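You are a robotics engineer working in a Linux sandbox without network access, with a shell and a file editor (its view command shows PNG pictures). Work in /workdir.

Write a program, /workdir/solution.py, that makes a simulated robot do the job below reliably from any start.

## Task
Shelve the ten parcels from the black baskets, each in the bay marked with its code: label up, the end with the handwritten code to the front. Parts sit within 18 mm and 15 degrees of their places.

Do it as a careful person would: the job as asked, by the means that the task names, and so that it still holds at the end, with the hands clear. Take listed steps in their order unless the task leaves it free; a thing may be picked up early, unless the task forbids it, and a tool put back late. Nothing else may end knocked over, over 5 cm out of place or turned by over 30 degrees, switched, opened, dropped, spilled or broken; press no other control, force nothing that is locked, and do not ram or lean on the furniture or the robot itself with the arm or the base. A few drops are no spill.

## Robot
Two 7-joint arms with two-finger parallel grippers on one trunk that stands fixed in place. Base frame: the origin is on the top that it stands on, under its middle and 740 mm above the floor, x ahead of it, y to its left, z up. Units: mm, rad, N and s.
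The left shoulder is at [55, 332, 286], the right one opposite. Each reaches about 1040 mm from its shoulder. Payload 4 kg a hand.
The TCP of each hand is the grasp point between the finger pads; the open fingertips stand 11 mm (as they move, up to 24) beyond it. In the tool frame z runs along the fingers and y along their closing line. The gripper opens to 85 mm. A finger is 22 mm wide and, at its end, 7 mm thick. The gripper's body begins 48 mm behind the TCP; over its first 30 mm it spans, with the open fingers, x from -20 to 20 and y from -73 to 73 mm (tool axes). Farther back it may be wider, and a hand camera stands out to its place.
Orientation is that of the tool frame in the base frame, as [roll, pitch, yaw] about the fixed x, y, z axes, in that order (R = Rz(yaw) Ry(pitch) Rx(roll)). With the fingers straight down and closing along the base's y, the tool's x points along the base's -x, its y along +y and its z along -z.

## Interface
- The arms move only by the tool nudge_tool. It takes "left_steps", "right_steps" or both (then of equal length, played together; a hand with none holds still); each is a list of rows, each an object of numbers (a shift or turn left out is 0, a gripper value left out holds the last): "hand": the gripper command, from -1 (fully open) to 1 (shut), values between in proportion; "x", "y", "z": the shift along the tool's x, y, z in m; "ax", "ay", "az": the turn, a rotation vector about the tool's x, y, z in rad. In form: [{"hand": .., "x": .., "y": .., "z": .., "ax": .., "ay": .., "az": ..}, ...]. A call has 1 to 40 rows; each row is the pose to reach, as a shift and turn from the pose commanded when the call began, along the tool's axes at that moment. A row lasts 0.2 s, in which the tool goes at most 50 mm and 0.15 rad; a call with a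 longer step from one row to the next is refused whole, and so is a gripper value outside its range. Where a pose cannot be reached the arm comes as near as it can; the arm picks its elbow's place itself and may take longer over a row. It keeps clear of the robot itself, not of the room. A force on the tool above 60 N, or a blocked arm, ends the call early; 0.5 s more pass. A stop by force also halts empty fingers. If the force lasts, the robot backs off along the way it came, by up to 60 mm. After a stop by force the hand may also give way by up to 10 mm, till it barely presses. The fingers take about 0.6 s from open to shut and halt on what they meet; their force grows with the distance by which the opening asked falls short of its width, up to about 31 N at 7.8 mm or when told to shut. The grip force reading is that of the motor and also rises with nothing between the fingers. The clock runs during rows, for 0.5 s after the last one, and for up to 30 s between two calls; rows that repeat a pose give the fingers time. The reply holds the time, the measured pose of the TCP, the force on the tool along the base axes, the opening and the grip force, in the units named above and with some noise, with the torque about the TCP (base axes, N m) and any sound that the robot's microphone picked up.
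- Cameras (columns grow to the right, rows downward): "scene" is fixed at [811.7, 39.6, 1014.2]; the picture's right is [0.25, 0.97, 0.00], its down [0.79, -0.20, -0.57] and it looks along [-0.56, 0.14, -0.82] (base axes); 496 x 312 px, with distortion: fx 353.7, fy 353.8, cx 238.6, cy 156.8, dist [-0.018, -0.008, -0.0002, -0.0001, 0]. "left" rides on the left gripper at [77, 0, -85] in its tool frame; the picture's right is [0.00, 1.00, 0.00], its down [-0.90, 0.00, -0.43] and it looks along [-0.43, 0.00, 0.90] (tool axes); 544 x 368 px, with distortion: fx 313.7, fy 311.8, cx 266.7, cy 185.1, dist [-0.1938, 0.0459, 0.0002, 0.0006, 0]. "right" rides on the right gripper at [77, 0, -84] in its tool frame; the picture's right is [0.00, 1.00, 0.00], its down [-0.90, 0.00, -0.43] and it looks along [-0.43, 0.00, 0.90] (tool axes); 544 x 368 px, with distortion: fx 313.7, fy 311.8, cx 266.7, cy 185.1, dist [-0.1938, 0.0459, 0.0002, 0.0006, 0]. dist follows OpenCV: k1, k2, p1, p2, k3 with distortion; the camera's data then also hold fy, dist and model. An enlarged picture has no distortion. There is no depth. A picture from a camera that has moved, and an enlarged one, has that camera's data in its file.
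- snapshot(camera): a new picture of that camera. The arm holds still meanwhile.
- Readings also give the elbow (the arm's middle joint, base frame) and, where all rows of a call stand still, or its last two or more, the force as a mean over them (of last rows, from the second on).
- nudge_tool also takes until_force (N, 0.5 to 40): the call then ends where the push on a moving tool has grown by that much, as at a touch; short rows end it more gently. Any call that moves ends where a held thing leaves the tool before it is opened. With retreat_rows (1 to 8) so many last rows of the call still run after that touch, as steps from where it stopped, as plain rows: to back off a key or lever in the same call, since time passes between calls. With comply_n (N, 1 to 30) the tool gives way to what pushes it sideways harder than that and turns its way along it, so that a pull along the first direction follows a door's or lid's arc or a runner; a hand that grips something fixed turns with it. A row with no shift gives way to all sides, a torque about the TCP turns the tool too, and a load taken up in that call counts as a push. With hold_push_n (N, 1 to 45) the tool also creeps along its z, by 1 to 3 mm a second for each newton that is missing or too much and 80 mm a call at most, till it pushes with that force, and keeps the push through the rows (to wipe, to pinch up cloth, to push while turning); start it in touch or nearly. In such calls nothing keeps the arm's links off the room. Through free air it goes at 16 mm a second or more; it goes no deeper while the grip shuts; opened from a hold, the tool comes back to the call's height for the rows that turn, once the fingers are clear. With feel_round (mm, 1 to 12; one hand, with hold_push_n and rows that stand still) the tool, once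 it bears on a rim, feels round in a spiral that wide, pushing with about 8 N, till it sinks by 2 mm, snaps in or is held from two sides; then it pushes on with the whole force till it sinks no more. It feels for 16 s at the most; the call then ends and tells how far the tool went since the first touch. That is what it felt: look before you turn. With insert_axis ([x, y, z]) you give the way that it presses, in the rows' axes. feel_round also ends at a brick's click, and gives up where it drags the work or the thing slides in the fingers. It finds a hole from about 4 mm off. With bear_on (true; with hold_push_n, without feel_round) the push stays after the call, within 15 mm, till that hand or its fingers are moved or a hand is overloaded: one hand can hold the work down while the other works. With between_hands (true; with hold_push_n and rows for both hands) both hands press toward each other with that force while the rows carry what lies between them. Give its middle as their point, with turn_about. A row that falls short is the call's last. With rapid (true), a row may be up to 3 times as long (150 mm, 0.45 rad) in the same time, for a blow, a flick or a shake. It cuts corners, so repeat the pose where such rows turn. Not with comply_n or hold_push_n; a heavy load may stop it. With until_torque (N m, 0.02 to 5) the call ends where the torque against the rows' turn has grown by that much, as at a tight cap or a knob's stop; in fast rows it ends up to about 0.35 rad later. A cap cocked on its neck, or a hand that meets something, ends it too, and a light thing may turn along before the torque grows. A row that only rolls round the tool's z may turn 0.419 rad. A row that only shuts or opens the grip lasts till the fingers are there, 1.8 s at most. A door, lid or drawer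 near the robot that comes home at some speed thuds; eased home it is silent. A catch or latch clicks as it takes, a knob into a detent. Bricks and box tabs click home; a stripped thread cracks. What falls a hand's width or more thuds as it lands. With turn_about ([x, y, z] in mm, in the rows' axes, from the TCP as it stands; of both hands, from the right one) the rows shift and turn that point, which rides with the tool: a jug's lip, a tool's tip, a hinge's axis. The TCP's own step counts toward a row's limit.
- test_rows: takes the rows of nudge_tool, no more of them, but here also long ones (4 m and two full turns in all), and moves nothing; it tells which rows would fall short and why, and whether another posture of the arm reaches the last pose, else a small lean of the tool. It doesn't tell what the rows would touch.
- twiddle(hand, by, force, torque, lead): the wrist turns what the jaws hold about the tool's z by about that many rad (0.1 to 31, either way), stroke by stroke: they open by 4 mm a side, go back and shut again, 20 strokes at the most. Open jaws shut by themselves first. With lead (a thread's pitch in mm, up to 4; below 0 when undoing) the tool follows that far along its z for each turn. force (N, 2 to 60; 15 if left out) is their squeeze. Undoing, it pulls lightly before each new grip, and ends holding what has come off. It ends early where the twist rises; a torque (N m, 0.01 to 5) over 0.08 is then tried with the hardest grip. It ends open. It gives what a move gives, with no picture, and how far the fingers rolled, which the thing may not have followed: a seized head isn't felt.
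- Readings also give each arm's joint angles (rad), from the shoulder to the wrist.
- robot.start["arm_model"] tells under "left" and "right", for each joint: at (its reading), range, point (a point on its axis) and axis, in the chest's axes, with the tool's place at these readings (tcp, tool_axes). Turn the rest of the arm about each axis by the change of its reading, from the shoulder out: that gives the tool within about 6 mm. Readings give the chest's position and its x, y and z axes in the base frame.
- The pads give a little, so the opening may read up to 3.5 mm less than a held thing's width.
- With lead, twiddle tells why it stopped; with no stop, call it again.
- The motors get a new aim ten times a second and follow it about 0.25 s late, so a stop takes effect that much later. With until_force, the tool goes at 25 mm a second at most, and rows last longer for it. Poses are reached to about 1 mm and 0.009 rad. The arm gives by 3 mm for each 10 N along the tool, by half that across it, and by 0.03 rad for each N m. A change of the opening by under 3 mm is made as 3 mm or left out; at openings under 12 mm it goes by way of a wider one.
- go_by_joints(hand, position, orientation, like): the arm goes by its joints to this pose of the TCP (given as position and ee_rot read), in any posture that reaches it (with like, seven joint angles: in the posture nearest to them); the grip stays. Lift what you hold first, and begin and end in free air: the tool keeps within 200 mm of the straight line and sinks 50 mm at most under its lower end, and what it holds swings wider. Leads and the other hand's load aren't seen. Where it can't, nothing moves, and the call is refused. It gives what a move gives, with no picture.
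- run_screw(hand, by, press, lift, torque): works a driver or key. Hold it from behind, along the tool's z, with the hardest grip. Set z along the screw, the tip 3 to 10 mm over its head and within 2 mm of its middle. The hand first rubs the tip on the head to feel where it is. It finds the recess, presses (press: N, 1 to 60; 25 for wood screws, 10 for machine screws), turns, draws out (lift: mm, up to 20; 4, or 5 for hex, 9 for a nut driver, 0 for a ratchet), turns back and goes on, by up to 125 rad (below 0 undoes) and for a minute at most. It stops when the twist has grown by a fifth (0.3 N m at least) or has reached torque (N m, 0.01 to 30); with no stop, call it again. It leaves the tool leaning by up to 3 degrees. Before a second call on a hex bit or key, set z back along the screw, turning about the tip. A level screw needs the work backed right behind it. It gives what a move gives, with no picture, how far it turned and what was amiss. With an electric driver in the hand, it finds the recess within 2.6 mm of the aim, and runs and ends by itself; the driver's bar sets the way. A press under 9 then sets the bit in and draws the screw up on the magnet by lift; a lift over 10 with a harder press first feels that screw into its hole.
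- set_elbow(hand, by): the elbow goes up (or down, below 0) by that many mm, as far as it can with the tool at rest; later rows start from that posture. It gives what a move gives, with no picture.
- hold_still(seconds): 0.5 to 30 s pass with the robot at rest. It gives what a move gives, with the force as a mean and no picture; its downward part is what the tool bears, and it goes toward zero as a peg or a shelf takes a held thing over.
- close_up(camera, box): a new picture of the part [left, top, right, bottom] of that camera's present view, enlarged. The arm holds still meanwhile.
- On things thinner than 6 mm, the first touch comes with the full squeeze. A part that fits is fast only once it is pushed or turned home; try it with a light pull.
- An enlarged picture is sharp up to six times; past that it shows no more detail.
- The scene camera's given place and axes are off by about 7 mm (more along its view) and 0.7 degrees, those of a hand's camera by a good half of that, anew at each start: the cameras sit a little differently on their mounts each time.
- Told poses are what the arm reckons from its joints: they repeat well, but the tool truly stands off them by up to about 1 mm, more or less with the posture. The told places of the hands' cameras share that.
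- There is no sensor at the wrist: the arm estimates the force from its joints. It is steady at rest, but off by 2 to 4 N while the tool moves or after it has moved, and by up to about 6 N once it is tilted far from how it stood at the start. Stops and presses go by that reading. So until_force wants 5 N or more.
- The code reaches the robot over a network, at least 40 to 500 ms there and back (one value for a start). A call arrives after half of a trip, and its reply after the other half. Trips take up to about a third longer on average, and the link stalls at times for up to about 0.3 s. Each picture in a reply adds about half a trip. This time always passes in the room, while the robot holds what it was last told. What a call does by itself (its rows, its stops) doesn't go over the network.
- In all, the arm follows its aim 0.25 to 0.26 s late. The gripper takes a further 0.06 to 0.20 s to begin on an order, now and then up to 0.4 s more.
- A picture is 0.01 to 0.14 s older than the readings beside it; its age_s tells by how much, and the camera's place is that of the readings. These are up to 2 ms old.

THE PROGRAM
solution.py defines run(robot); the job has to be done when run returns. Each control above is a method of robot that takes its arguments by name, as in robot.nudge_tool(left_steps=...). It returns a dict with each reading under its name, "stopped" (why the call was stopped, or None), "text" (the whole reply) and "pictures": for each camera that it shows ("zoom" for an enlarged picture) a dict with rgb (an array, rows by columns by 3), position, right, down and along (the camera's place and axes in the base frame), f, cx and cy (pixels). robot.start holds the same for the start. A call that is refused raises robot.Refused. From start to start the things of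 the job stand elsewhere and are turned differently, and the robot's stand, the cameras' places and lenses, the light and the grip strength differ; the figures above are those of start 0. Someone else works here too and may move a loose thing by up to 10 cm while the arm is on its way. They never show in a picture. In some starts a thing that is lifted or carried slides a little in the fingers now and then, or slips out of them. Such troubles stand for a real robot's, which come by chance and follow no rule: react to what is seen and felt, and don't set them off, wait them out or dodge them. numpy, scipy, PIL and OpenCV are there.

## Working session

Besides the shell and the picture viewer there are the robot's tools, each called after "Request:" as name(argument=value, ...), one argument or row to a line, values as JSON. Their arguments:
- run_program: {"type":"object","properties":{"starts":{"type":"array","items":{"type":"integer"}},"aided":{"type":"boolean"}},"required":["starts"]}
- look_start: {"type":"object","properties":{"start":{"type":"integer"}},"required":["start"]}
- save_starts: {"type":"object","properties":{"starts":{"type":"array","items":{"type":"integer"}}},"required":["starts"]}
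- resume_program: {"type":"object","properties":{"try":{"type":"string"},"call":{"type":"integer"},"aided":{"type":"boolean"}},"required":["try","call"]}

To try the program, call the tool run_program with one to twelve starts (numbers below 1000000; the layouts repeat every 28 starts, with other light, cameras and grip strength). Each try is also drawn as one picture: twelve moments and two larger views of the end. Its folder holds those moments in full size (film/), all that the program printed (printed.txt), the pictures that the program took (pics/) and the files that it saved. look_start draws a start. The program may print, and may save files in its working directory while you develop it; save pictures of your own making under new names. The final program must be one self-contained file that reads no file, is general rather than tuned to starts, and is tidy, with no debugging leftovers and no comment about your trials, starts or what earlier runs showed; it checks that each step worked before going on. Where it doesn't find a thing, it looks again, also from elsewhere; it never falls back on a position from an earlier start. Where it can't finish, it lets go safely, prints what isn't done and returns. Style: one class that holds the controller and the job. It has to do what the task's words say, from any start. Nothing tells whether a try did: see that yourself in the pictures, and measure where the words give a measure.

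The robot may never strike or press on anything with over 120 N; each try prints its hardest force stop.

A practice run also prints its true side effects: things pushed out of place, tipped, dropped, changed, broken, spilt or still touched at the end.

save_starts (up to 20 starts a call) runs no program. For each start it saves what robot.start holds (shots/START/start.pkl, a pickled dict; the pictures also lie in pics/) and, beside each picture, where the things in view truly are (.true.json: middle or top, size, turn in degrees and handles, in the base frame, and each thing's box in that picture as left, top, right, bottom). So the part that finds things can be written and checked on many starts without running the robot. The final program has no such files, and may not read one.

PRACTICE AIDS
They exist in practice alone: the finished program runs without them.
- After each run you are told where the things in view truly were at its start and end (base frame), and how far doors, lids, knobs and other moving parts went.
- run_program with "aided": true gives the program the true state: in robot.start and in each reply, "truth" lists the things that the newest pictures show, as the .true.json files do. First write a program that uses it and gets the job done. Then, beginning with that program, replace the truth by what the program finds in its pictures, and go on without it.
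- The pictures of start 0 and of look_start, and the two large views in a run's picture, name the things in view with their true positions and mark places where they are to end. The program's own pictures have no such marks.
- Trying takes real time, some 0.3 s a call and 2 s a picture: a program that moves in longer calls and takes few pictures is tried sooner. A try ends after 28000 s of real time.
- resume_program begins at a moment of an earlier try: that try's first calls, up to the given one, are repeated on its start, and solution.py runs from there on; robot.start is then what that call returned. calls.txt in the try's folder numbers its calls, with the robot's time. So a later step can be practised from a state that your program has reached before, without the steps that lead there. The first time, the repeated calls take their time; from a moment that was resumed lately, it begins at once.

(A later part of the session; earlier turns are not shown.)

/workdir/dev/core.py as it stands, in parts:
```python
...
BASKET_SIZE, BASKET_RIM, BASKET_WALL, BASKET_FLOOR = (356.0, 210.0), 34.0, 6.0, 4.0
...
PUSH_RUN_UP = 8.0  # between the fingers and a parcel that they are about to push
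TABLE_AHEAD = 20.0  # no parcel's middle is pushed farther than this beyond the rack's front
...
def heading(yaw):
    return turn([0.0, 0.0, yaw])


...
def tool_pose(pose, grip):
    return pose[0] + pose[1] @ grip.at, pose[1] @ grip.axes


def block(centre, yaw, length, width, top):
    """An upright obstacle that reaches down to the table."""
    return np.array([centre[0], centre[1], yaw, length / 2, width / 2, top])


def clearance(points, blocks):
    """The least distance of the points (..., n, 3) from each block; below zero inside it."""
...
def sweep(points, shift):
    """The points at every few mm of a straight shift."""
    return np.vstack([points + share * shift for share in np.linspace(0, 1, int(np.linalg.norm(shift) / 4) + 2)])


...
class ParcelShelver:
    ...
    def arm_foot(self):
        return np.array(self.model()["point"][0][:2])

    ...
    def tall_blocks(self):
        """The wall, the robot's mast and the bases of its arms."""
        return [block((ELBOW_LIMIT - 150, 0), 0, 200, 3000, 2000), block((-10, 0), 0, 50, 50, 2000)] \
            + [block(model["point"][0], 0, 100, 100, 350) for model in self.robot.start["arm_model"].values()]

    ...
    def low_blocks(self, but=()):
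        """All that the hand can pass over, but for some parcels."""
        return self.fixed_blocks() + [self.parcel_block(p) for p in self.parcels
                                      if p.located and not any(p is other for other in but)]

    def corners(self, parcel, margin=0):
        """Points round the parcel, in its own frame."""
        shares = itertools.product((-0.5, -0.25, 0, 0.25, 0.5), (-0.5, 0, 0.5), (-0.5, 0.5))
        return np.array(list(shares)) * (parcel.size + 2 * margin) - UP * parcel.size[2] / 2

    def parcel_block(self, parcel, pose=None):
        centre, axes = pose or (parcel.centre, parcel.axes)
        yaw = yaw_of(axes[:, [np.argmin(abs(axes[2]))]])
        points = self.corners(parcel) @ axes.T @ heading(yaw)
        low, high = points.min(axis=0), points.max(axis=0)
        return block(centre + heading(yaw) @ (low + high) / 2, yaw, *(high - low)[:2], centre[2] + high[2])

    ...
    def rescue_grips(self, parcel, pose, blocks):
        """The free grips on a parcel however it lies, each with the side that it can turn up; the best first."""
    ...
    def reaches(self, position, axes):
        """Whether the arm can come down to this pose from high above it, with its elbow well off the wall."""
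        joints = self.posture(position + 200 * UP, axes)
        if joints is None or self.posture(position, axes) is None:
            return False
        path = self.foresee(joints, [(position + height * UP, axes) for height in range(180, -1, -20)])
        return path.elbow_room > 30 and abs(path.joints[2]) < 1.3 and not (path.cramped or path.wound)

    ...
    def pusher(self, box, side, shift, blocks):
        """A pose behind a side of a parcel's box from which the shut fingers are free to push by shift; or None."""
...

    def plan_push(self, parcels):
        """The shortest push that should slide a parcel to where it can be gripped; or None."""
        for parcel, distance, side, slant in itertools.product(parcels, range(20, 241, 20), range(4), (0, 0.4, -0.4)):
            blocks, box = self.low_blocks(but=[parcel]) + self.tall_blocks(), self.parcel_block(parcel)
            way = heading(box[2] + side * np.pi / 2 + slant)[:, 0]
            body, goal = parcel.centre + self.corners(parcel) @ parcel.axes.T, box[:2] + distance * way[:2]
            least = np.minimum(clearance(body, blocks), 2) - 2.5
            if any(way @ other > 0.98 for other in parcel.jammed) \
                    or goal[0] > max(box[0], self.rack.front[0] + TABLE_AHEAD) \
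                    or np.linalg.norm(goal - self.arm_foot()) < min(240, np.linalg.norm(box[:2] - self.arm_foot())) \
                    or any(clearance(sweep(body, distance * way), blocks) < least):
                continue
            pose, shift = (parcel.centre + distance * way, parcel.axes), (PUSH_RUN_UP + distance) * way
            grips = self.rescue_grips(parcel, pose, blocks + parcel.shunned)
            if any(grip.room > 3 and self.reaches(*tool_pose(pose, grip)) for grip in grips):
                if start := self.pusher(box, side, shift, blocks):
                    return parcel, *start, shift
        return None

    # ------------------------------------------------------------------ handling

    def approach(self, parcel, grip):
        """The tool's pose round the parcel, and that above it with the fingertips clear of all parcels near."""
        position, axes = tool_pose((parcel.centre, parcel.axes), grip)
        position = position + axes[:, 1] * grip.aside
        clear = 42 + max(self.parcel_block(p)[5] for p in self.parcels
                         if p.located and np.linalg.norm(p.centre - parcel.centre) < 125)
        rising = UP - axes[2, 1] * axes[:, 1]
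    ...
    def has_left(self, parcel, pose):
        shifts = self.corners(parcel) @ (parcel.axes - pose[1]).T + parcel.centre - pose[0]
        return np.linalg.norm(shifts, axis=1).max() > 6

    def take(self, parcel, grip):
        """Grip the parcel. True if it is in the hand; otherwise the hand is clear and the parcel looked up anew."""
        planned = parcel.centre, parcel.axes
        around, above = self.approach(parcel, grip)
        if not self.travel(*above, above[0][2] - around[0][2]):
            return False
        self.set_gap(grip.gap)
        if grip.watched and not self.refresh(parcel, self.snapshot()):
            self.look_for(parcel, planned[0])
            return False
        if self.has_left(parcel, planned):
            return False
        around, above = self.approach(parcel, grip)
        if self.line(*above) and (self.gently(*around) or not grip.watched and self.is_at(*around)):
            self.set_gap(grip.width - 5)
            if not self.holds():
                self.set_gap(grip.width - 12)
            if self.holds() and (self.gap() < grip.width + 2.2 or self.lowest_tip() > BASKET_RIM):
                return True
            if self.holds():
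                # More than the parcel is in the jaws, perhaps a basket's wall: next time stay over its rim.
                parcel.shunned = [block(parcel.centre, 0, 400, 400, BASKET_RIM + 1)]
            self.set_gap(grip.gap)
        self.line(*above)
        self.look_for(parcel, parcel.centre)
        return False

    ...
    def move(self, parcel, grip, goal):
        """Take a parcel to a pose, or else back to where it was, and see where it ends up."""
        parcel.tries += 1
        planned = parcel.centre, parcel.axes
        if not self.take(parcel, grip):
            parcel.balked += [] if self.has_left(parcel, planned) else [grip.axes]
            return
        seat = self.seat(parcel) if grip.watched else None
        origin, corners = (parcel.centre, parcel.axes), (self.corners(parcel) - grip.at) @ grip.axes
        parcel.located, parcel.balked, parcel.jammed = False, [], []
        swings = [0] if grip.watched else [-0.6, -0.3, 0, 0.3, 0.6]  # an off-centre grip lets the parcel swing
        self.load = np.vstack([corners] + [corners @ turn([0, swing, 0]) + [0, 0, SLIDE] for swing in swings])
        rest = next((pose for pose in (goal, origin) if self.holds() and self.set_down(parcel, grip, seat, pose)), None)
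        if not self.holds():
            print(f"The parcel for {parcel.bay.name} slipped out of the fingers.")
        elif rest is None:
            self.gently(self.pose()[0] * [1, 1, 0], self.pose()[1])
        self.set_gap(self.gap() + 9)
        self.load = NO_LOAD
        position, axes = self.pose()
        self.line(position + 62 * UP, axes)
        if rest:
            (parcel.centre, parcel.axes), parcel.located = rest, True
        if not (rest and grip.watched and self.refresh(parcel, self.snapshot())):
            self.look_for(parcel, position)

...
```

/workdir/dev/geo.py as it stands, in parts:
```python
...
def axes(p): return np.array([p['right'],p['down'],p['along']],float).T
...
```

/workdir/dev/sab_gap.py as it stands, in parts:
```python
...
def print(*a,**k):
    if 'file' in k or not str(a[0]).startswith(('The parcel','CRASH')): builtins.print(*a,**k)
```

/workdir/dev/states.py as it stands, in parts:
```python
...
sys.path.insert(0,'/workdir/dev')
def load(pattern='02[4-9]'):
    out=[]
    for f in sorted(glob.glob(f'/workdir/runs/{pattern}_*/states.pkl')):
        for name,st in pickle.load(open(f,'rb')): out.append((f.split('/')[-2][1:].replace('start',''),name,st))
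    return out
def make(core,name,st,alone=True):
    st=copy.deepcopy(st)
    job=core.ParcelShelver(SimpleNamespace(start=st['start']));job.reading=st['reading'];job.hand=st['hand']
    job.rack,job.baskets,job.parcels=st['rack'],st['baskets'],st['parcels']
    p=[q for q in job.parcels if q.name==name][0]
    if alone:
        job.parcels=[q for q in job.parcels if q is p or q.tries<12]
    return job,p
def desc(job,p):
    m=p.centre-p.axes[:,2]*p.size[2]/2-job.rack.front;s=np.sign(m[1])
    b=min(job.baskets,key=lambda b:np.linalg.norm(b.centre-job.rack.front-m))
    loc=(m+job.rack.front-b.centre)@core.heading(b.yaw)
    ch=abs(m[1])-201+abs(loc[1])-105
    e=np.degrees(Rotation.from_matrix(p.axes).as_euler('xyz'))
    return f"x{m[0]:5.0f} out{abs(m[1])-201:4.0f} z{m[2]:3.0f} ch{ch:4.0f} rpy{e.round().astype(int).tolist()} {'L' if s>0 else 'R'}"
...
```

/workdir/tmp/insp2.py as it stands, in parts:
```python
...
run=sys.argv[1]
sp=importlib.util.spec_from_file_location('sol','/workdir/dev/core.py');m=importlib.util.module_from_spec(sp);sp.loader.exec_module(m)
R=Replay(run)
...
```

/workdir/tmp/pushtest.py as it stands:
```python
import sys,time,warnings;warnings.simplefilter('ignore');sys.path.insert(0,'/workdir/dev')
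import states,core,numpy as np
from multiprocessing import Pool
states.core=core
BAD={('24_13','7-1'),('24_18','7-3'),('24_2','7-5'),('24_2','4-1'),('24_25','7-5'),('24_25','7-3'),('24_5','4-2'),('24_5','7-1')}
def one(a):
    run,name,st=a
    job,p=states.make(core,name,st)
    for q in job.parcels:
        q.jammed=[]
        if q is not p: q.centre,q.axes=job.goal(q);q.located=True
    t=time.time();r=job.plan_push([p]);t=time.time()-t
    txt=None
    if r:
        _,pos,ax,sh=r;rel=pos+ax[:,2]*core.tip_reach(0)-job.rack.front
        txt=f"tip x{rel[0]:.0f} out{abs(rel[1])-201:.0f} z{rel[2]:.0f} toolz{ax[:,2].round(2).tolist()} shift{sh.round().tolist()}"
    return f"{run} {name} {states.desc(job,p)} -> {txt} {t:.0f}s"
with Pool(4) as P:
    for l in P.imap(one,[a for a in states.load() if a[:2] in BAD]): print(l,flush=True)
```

```bash
cd /workdir && sed -i 's/top=(\\\[.\*?\\\])\\}/top=(\\[.*?\\])/' tmp/sc.py && python3 tmp/sc.py 026_ | cut -c1-220; sed -n 385,420p runs/026_start1/trace.txt | cut -c1-200
```

```text
== 026_start0 min ex -63.0
90 7-3 plan SAB !set_ I[231,0,51]R[-101,10,51]
140 7-3 resc at[-33,-11,-22] R[90,0,135] g65 top[-1,0,0] I[236,651,57]R[-99,90,0]
232 7-1 plan SAB !set_ I[345,533,26]R[-90,0,1]
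277 7-1 resc at[25,-33,-29] R[-90,0,54] g72 top[1,0,0] I[349,587,51]R[98,-90,0]
446 7-3 resc at[-39,0,-15] R[180,-45,0] g71 top[0,0,1] oor oor L[240,631,49]R[0,0,-113]
498 7-1 resc at[31,0,-20] R[180,-45,180] g74 top[0,0,1] L[238,630,62]R[0,0,11]
== 026_start1 min ex -63.9
90 7-3 plan SAB !set_ L[233,11,44]R[0,0,-16]
144 7-1 plan SAB !set_ I[359,505,70]R[-38,-12,3]
239 7-1 resc at[13,0,6] R[180,0,180] g74 top[0,0,1] L[256,630,59]R[0,0,-67]
384 7-3 resc at[49,0,-14] R[180,0,180] g71 top[0,0,1] L[233,12,44]R[0,0,-18] !take
 L[233,13,44]R[0,0,-18]
 L[233,13,44]R[0,0,-18]
== 026_start2 min ex -101.1
90 7-3 plan SAB !set_ I[168,-592,1]R[180,0,0]
161 7-1 plan SAB !set_ L[377,-110,60]R[-3,0,1]
355 7-3 PUSH [244,-591,44] [-44,-18,0]) cpu12 I[134,-592,1]R[-180,0,177]
391 7-3 PUSH [210,-603,51] [-25,12,0])  I[118,-612,24]R[90,0,-2]
424 7-3 resc at[0,31,-23] R[90,0,0] g66 top[0,1,0] I[232,-745,29]R[90,0,0]
465 7-3 resc at[-34,11,-23] R[90,0,44] g66 top[-1,0,0] I[233,-701,58]R[-91,90,0]
509 7-3 resc at[-40,0,-16] R[180,-54,0] g71 top[0,0,1] L[233,-724,50]R[0,0,29]
== 026_start3 min ex -79.1
113 7-3 plan L[155,-620,49]R[0,0,2] !take
173 7-1 plan SAB !set_ I[416,77,43]R[-90,-21,-33]
316 7-4 plan SAB !set_ I[233,125,5]R[180,0,64]
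363 7-1 resc at[26,-13,-28] R[90,0,-135] g77 top[1,0,0] I[314,80,50]R[46,-90,0]
406 7-1 resc at[32,0,-20] R[180,-54,180] g74 top[0,0,1] L[257,-629,61]R[0,0,7]
449 7-4 resc at[-26,0,-50] R[0,44,0] g72 top[-1,0,0] I[320,114,52]R[14,90,0]
494 7-4 resc at[-32,0,-20] R[180,45,180] g72 top[0,0,1] L[286,122,68]R[0,0,45]
== 026_start4 min ex -90.9
118 7-1 plan SAB !set_ I[325,524,55]R[-53,1,7]
213 4-1 plan SLIP !set_ L[137,-161,59]R[0,0,98]
237 4-3 plan SAB !set_ I[378,-114,61]R[-41,-90,0]
380 7-1 PUSH [395,511,68] [-84,23,0]) cpu12 I[258,500,-1]R[-180,0,-167]
424 7-1 resc at[-25,0,-62] R[0,-44,180] g63 top[-1,0,0] SLIP !set_ I[263,527,45]R[-87,-90,0]
463 7-1 resc at[31,0,-20] R[180,-45,180] g74 top[0,0,1] L[217,632,60]R[0,0,6]
504 4-3 resc at[39,0,-20] R[180,-45,180] g69 top[0,0,1] L[262,-110,67]R[0,0,6]
== 026_start5 min ex -70.1
95 7-3 plan SAB !set_ I[137,-570,69]R[-32,-5,-21]
187 7-4 plan SAB !set_ L[231,-121,63]R[0,0,0]
327 7-4 PUSH [162,-115,66] [44,19,0]) cpu8 L[266,-114,64]R[-4,0,-1]
344 7-4 resc at[43,0,6] R[180,0,180] g72 top[0,0,1] L[255,26,66]R[0,0,8]
418 7-3 PUSH [60,-554,79] [63,-24,0]) cpu10 I[192,-571,52]R[-54,4,-8]
458 7-3 resc at[-33,-31,-22] R[90,0,135] g64 top[-1,0,0] I[172,-683,57]R[-77,90,0]
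497 7-3 resc at[-59,0,-14] R[180,-54,0] g71 top[0,0,1] L[172,-716,48]R[0,0,164]
plan_rescue -> (P7-3[233.1, 11.6, 44.8]R[0.0, 0.0, -16.9] {at=[49.9, 0.0, -14.0] axes=R[180.0, 0.0, 180.0] width=51.44 gap=71.44 aside=0 cost=26.34 watched=False top=[0.0, 0.0, 1.0] room=0.26} ([285.8
  #263 t527 nudge n27 [280.9, -2.7, 87.1] q [0.9, 0.5, -0.1, 2.0, 0.1, 0.6, 2.4] ex 193.9 gap 84.8 0.0 F [1.1, 1.3, 0.1] 
  #264 t528 nudge n1 [281.0, -2.8, 87.1] q [0.9, 0.5, -0.1, 2.0, 0.1, 0.6, 2.4] ex 193.9 gap 72.0 0.0 F [1.1, 1.3, 0.2] 
  #265 t530 nudge n2 [280.3, -3.5, 87.1] q [0.9, 0.5, -0.1, 2.0, 0.1, 0.6, 2.4] ex 190.9 gap 72.0 0.1 F [1.5, 1.4, 0.3] 
  #266 t533 nudge n13 [281.1, -3.0, 30.4] q [0.9, 0.7, -0.1, 2.0, 0.1, 0.5, 2.4] ex 215.9 gap 72.0 0.0 F [-0.7, 0.6, 1.2] 
  #267 t539 nudge n1 [281.7, -2.8, 31.5] q [0.9, 0.7, -0.1, 2.0, 0.1, 0.5, 2.4] ex 219.2 gap 55.2 15.2 F [1.4, -0.4, 0.3] 
  #268 t540 nudge n1 [281.1, -1.9, 30.8] q [0.9, 0.7, -0.1, 2.0, 0.1, 0.5, 2.4] ex 219.2 gap 71.6 0.1 F [1.2, -0.3, -1.8] 
  #269 t541 nudge n3 [280.2, -3.5, 87.2] q [0.9, 0.5, -0.1, 2.0, 0.1, 0.6, 2.4] ex 192.2 gap 71.6 0.1 F [0.8, 1.3, -1.3] 
  #270 t542 nudge n1 [280.4, -3.6, 87.0] q [0.9, 0.5, -0.1, 2.0, 0.1, 0.6, 2.4] ex 191.8 gap 85.2 0.1 F [0.6, 1.2, -1.3] 
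  #271 t548 nudge n25 [232.7, 54.4, 328.0] q [0.9, -0.1, 0.0, 1.9, -0.2, 1.1, 0.8] ex 36.9 gap 85.2 0.0 F [2.1, 0.5, -1.9] 
  #272 snapshot
find_basket view -> {centre=[274.9, -131.6, 34.0] yaw=-0.29 sure=True} 
  #273 t555 nudge n6 [243.3, 8.6, 165.9] q [1.0, 0.3, 0.0, 2.0, -0.1, 0.7, 0.6] ex 123.9 gap 85.2 0.0 F [1.8, 0.4, 1.4] 
  #274 snapshot
  #275 close_up
refresh P7-3[233.1, 12.7, 44.5]R[0.0, 0.0, -18.0] -> True 
look_for P7-3[233.1, 12.7, 44.5]R[0.0, 0.0, -18.0] -> None cpu4
take P7-3[233.1, 12.7, 44.5]R[0.0, 0.0, -18.0] -> False cpu5
  #276 t590 nudge n20 [368.0, 250.8, 274.5] q [0.6, 0.1, 0.5, 1.8, -0.1, 1.3, -0.1] ex 112.9 gap 85.2 0.0 F [1.1, -0.4, -0.8] 
  #277 snapshot
  #278 t592 nudge n6 [225.7, 249.2, 367.2] q [0.8, -0.3, 0.3, 1.9, 0.0, 1.6, -0.5] ex -12.0 gap 85.2 0.0 F [2.3, 1.5, -1.1] 
  #279 snapshot
check_rack -> None 
  #280 t594 nudge n1 [226.2, 249.1, 366.9] q [0.8, -0.3, 0.3, 1.9, 0.0, 1.6, -0.5] ex -10.9 gap 85.2 0.0 F [2.5, 1.3, -1.2] 
  #281 t598 nudge n18 [234.5, 56.3, 329.9] q [1.1, -0.1, 0.3, 1.9, -0.1, 1.1, 0.7] ex 45.0 gap 85.2 0.2 F [1.2, 2.4, -0.2] 
  #282 snapshot
find_basket view -> {centre=[274.8, -131.8, 34.0] yaw=-0.29 sure=True} 
  #283 t605 nudge n7 [242.9, 7.9, 165.8] q [1.2, 0.3, 0.3, 2.1, -0.2, 0.7, 0.7] ex 105.0 gap 85.2 0.0 F [-0.3, 2.8, 1.6] 
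  #284 snapshot
  #285 close_up
refresh P7-3[233.0, 13.0, 44.5]R[0.0, 0.0, -18.0] -> True 
look_for P7-3[233.0, 13.0, 44.5]R[0.0, 0.0, -18.0] -> None cpu5
  #286 t637 nudge n5 [243.6, 8.5, 269.2] q [1.2, 0.1, 0.3, 1.9, -0.1, 1.1, 0.6] ex 83.9 gap 85.2 0.0 F [1.7, 0.3, -1.7] 
  #287 t641 go_by n0 [367.9, 250.5, 273.2] q [0.2, 0.1, 0.0, 1.8, -0.0, 1.3, -0.2] ex 117.0 gap 85.2 0.1 F [1.3, -0.5, -0.7] 
swing -> True 
  #288 snapshot
```

```bash
cd /workdir && grep -n "find_basket\|^SAB" runs/026_start1/trace.txt | cut -c1-200; cat > tmp/pt2.py <<'E'
import sys,time,warnings,pickle;warnings.simplefilter('ignore');sys.path.insert(0,'/workdir/dev')
import states,core,numpy as np
states.core=core
S=pickle.load(open('/workdir/runs/026_start1/states.pkl','rb'))
print(len(S))
name,st=S[-1]
job,p=states.make(core,name,st,False)
print(states.desc(job,p),[ (b.centre.round(),round(b.yaw,2)) for b in job.baskets],job.rack.front)
from core import *
blocks, box = job.low_blocks(but=[p]) + job.tall_blocks(), job.parcel_block(p)
print(box.round(2))
p.shunned=[block(p.centre, 0, 400, 400, BASKET_RIM + 1)]
for side in (0,2):
  for slant in (0,0.2,-0.2,0.4,-0.4):
    way = heading(box[2] + side * np.pi / 2 + slant)[:, 0]
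    body=p.centre + job.corners(p) @ p.axes.T
    least = np.minimum(clearance(body, blocks), 2) - 2.5
    o=[]
    for distance in range(20,241,20):
        hit=any(clearance(sweep(body, distance * way), blocks) < least)
        if hit: o.append('x');continue
        pose=(p.centre+distance*way,p.axes)
        g=job.rescue_grips(p,pose,blocks+p.shunned)
        ok=any(x.room>3 and job.reaches(*tool_pose(pose,x)) for x in g)
        o.append(('G' if ok else 'g' if g else '-')+('P' if job.pusher(box,side,(8+distance)*way,blocks) else ''))
    print(side,slant,way.round(2),o,flush=True)
E
python3 tmp/pt2.py
```

```text
19:find_basket view -> {centre=[288.2, -134.1, 34.0] yaw=-0.16 sure=True} 
39:find_basket view -> {centre=[255.3, 627.3, 34.0] yaw=-0.15 sure=True} 
55:find_basket view -> {centre=[287.7, -138.2, 34.0] yaw=-0.16 sure=True} 
56:find_basket view -> {centre=[256.1, 631.4, 34.0] yaw=-0.15 sure=True} 
109:SAB drop 7-3 row 11 [228.7, 10.4, 259.5]
116:find_basket view -> {centre=[284.3, -115.6, 34.0] yaw=-0.30 sure=False} 
157:SAB drop 7-1 row 11 [371.6, 477.3, 170.5]
164:find_basket view -> {centre=[279.4, 551.0, 34.0] yaw=0.00 sure=False} 
257:find_basket view -> {centre=[254.2, 633.6, 34.0] yaw=-0.14 sure=True} 
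379:find_basket view -> {centre=[285.8, -129.6, 34.0] yaw=-0.20 sure=True} 
396:find_basket view -> {centre=[274.9, -131.6, 34.0] yaw=-0.29 sure=True} 
411:find_basket view -> {centre=[274.8, -131.8, 34.0] yaw=-0.29 sure=True} 
427:find_basket view -> {centre=[274.9, -131.7, 34.0] yaw=-0.29 sure=True} 
6
x -187 out  36 z 22 ch  58 rpy[0, 0, -18] R [(array([254., 634.,  34.]), np.float64(-0.14)), (array([ 275., -132.,   34.]), np.float64(-0.29))] [419.7872002  250.23465462   0.        ]
[233.03  13.     1.26  25.72  53.86  44.46]
0 0 [0.31 0.95 0.  ] ['x', 'x', 'x', 'x', 'x', 'x', 'x', 'x', 'x', 'x', 'x', 'x']
0 0.2 [0.11 0.99 0.  ] ['x', 'x', 'x', 'x', 'x', 'x', 'x', 'x', 'x', 'x', 'x', 'x']
0 -0.2 [0.49 0.87 0.  ] ['x', 'x', 'x', 'x', 'x', 'x', 'x', 'x', 'x', 'x', 'x', 'x']
0 0.4 [-0.09  1.    0.  ] ['x', 'x', 'x', 'x', 'x', 'x', 'x', 'x', 'x', 'x', 'x', 'x']
0 -0.4 [0.66 0.76 0.  ] ['x', 'x', 'x', 'x', 'x', 'x', 'x', 'x', 'x', 'x', 'x', 'x']
2 0 [-0.31 -0.95  0.  ] ['-', '-', '-', '-', '-', '-', '-', '-', '-', 'x', 'x', 'x']
2 0.2 [-0.11 -0.99  0.  ] ['-', '-', '-', '-', '-', '-', '-', '-', '-', '-', 'x', 'x']
2 -0.2 [-0.49 -0.87  0.  ] ['-', '-', '-', '-', '-', '-', '-', '-', 'x', 'x', 'x', 'x']
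2 0.4 [ 0.09 -1.    0.  ] ['-', '-', '-', '-', '-', '-', '-', '-', '-', '-', 'x', 'x']
2 -0.4 [-0.66 -0.76  0.  ] ['-', '-', '-', '-', 'x', 'x', 'x', 'x', 'x', 'x', 'x', 'x']
```

```bash
cd /workdir && sed -i 's/for side in (0,2):/for side in (1,3):/; s/blocks+p.shunned/blocks/; s/job.corners(p) @/job.corners(p,-5) @/; s/clearance(body, blocks), 2)/clearance(body, blocks), 7)/' tmp/pt2.py && python3 tmp/pt2.py
```

```text
6
x -187 out  36 z 22 ch  58 rpy[0, 0, -18] R [(array([254., 634.,  34.]), np.float64(-0.14)), (array([ 275., -132.,   34.]), np.float64(-0.29))] [419.7872002  250.23465462   0.        ]
[233.03  13.     1.26  25.72  53.86  44.46]
1 0 [-0.95  0.31  0.  ] ['x', 'x', 'x', 'x', 'x', 'x', 'x', 'x', 'x', 'x', 'x', 'x']
1 0.2 [-0.99  0.11  0.  ] ['x', 'x', 'x', 'x', 'x', 'x', 'x', 'x', 'x', 'x', 'x', 'x']
1 -0.2 [-0.87  0.49  0.  ] ['x', 'x', 'x', 'x', 'x', 'x', 'x', 'x', 'x', 'x', 'x', 'x']
1 0.4 [-1.   -0.09  0.  ] ['x', 'x', 'x', 'x', 'x', 'x', 'x', 'x', 'x', 'x', 'x', 'x']
1 -0.4 [-0.76  0.66  0.  ] ['x', 'x', 'x', 'x', 'x', 'x', 'x', 'x', 'x', 'x', 'x', 'x']
3 0 [ 0.95 -0.31  0.  ] ['-', 'g', 'g', 'g', 'g', 'x', 'x', 'x', 'x', 'x', 'x', 'x']
3 0.2 [ 0.99 -0.11  0.  ] ['-', '-', '-', 'g', 'g', 'g', 'G', 'G', 'G', 'G', 'G', 'G']
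3 -0.2 [ 0.87 -0.49  0.  ] ['x', 'x', 'x', 'x', 'x', 'x', 'x', 'x', 'x', 'x', 'x', 'x']
3 0.4 [1.   0.09 0.  ] ['-', 'x', 'x', 'x', 'x', 'x', 'x', 'x', 'x', 'x', 'x', 'x']
3 -0.4 [ 0.76 -0.66  0.  ] ['x', 'x', 'x', 'x', 'x', 'x', 'x', 'x', 'x', 'x', 'x', 'x']
```

```bash
cd /workdir && python3 - <<'E'
s=open('dev/core.py').read()
old=s[s.index("    def plan_push(self, parcels):"):s.index("    # ------------------------------------------------------------------ handling")]
new='''    def plan_push(self, parcels):
        """The shortest push that should slide a parcel to where it can be gripped; or None."""
        slants, foot = (0, 0.2, -0.2, 0.4, -0.4), self.arm_foot()
        for parcel, distance, side, slant in itertools.product(parcels, range(20, 241, 20), range(4), slants):
            blocks, box = self.low_blocks(but=[parcel]) + self.tall_blocks(), self.parcel_block(parcel)
            way = heading(box[2] + side * np.pi / 2 + slant)[:, 0]
            core, goal = parcel.centre + self.corners(parcel, -5) @ parcel.axes.T, box[:2] + distance * way[:2]
            if any(way @ other > 0.95 for other in parcel.jammed) \\
                    or goal[0] > max(box[0], self.rack.front[0] + TABLE_AHEAD) \\
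                    or np.linalg.norm(goal - foot) < min(240, np.linalg.norm(box[:2] - foot)) \\
                    or any(clearance(sweep(core, distance * way), blocks) + 2.5 < clearance(core, blocks).clip(max=7)):
                continue
            pose, shift = (parcel.centre + distance * way, parcel.axes), (PUSH_RUN_UP + distance) * way
            grips = self.rescue_grips(parcel, pose, blocks)
            if any(grip.room > 3 and self.reaches(*tool_pose(pose, grip)) for grip in grips):
                if start := self.pusher(box, side, shift, blocks):
                    return parcel, *start, shift
        return None

'''
s=s.replace(old,new)
old="""        parcel.located, parcel.balked, parcel.jammed = False, [], []
"""
new="""        parcel.located, parcel.balked, parcel.shunned, parcel.jammed = False, [], [], []
"""
assert old in s; s=s.replace(old,new)
old="""        if self.has_left(parcel, planned):
            parcel.balked = []
        if not (free"""
new="""        if self.has_left(parcel, planned):
            parcel.balked, parcel.shunned = [], []
        if not (free"""
assert old in s; s=s.replace(old,new)
open('dev/core.py','w').write(s)
E
awk 'length>120{print FILENAME": "FNR}' dev/core.py; sed -i "s/load(pattern='02\[4-9\]')/load(pattern='024')/" dev/states.py; time python3 tmp/pushtest.py; python3 --version; nproc
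```

```text
24_13 7-1 x  -75 out  30 z 53 ch  53 rpy[36, 0, 0] L -> tip x-143 out30 z65 toolz[-0.0, -0.3, -0.96] shift[44.0, -19.0, -0.0] 8s
24_18 7-3 x -223 out  51 z 26 ch  87 rpy[0, 0, 2] R -> None 11s
24_2 7-5 x  -58 out  21 z 29 ch  63 rpy[0, 0, 176] R -> tip x-127 out16 z26 toolz[0.04, 0.52, -0.85] shift[48.0, -4.0, 0.0] 14s
24_2 4-1 x -185 out  32 z 43 ch  65 rpy[-39, -8, -9] R -> None 11s
24_25 7-5 x  -71 out  23 z 52 ch  39 rpy[28, 0, -180] R -> tip x-140 out23 z57 toolz[-0.0, 0.3, -0.96] shift[48.0, 0.0, 0.0] 10s
24_25 7-3 x -249 out  32 z 54 ch  43 rpy[-28, -1, 0] R -> tip x-174 out32 z60 toolz[-0.0, 0.3, -0.96] shift[-47.0, -10.0, 0.0] 13s
24_5 4-2 x -156 out  30 z 30 ch  79 rpy[0, 0, 2] L -> tip x-233 out27 z28 toolz[0.02, -0.52, -0.85] shift[47.0, 11.0, 0.0] 16s
24_5 7-1 x  -49 out  29 z 20 ch  91 rpy[0, 0, 4] L -> tip x-116 out23 z28 toolz[0.02, -0.29, -0.96] shift[25.0, 13.0, 0.0] 6s
Python 3.13.15
2
real	0m27.638s
user	0m44.054s
sys	0m6.665s
```

```bash
cd /workdir && cp dev/core.py dev/core_v4a.py && cat dev/core.py dev/dbg.py > solution.py
```

```text
(no output)
```

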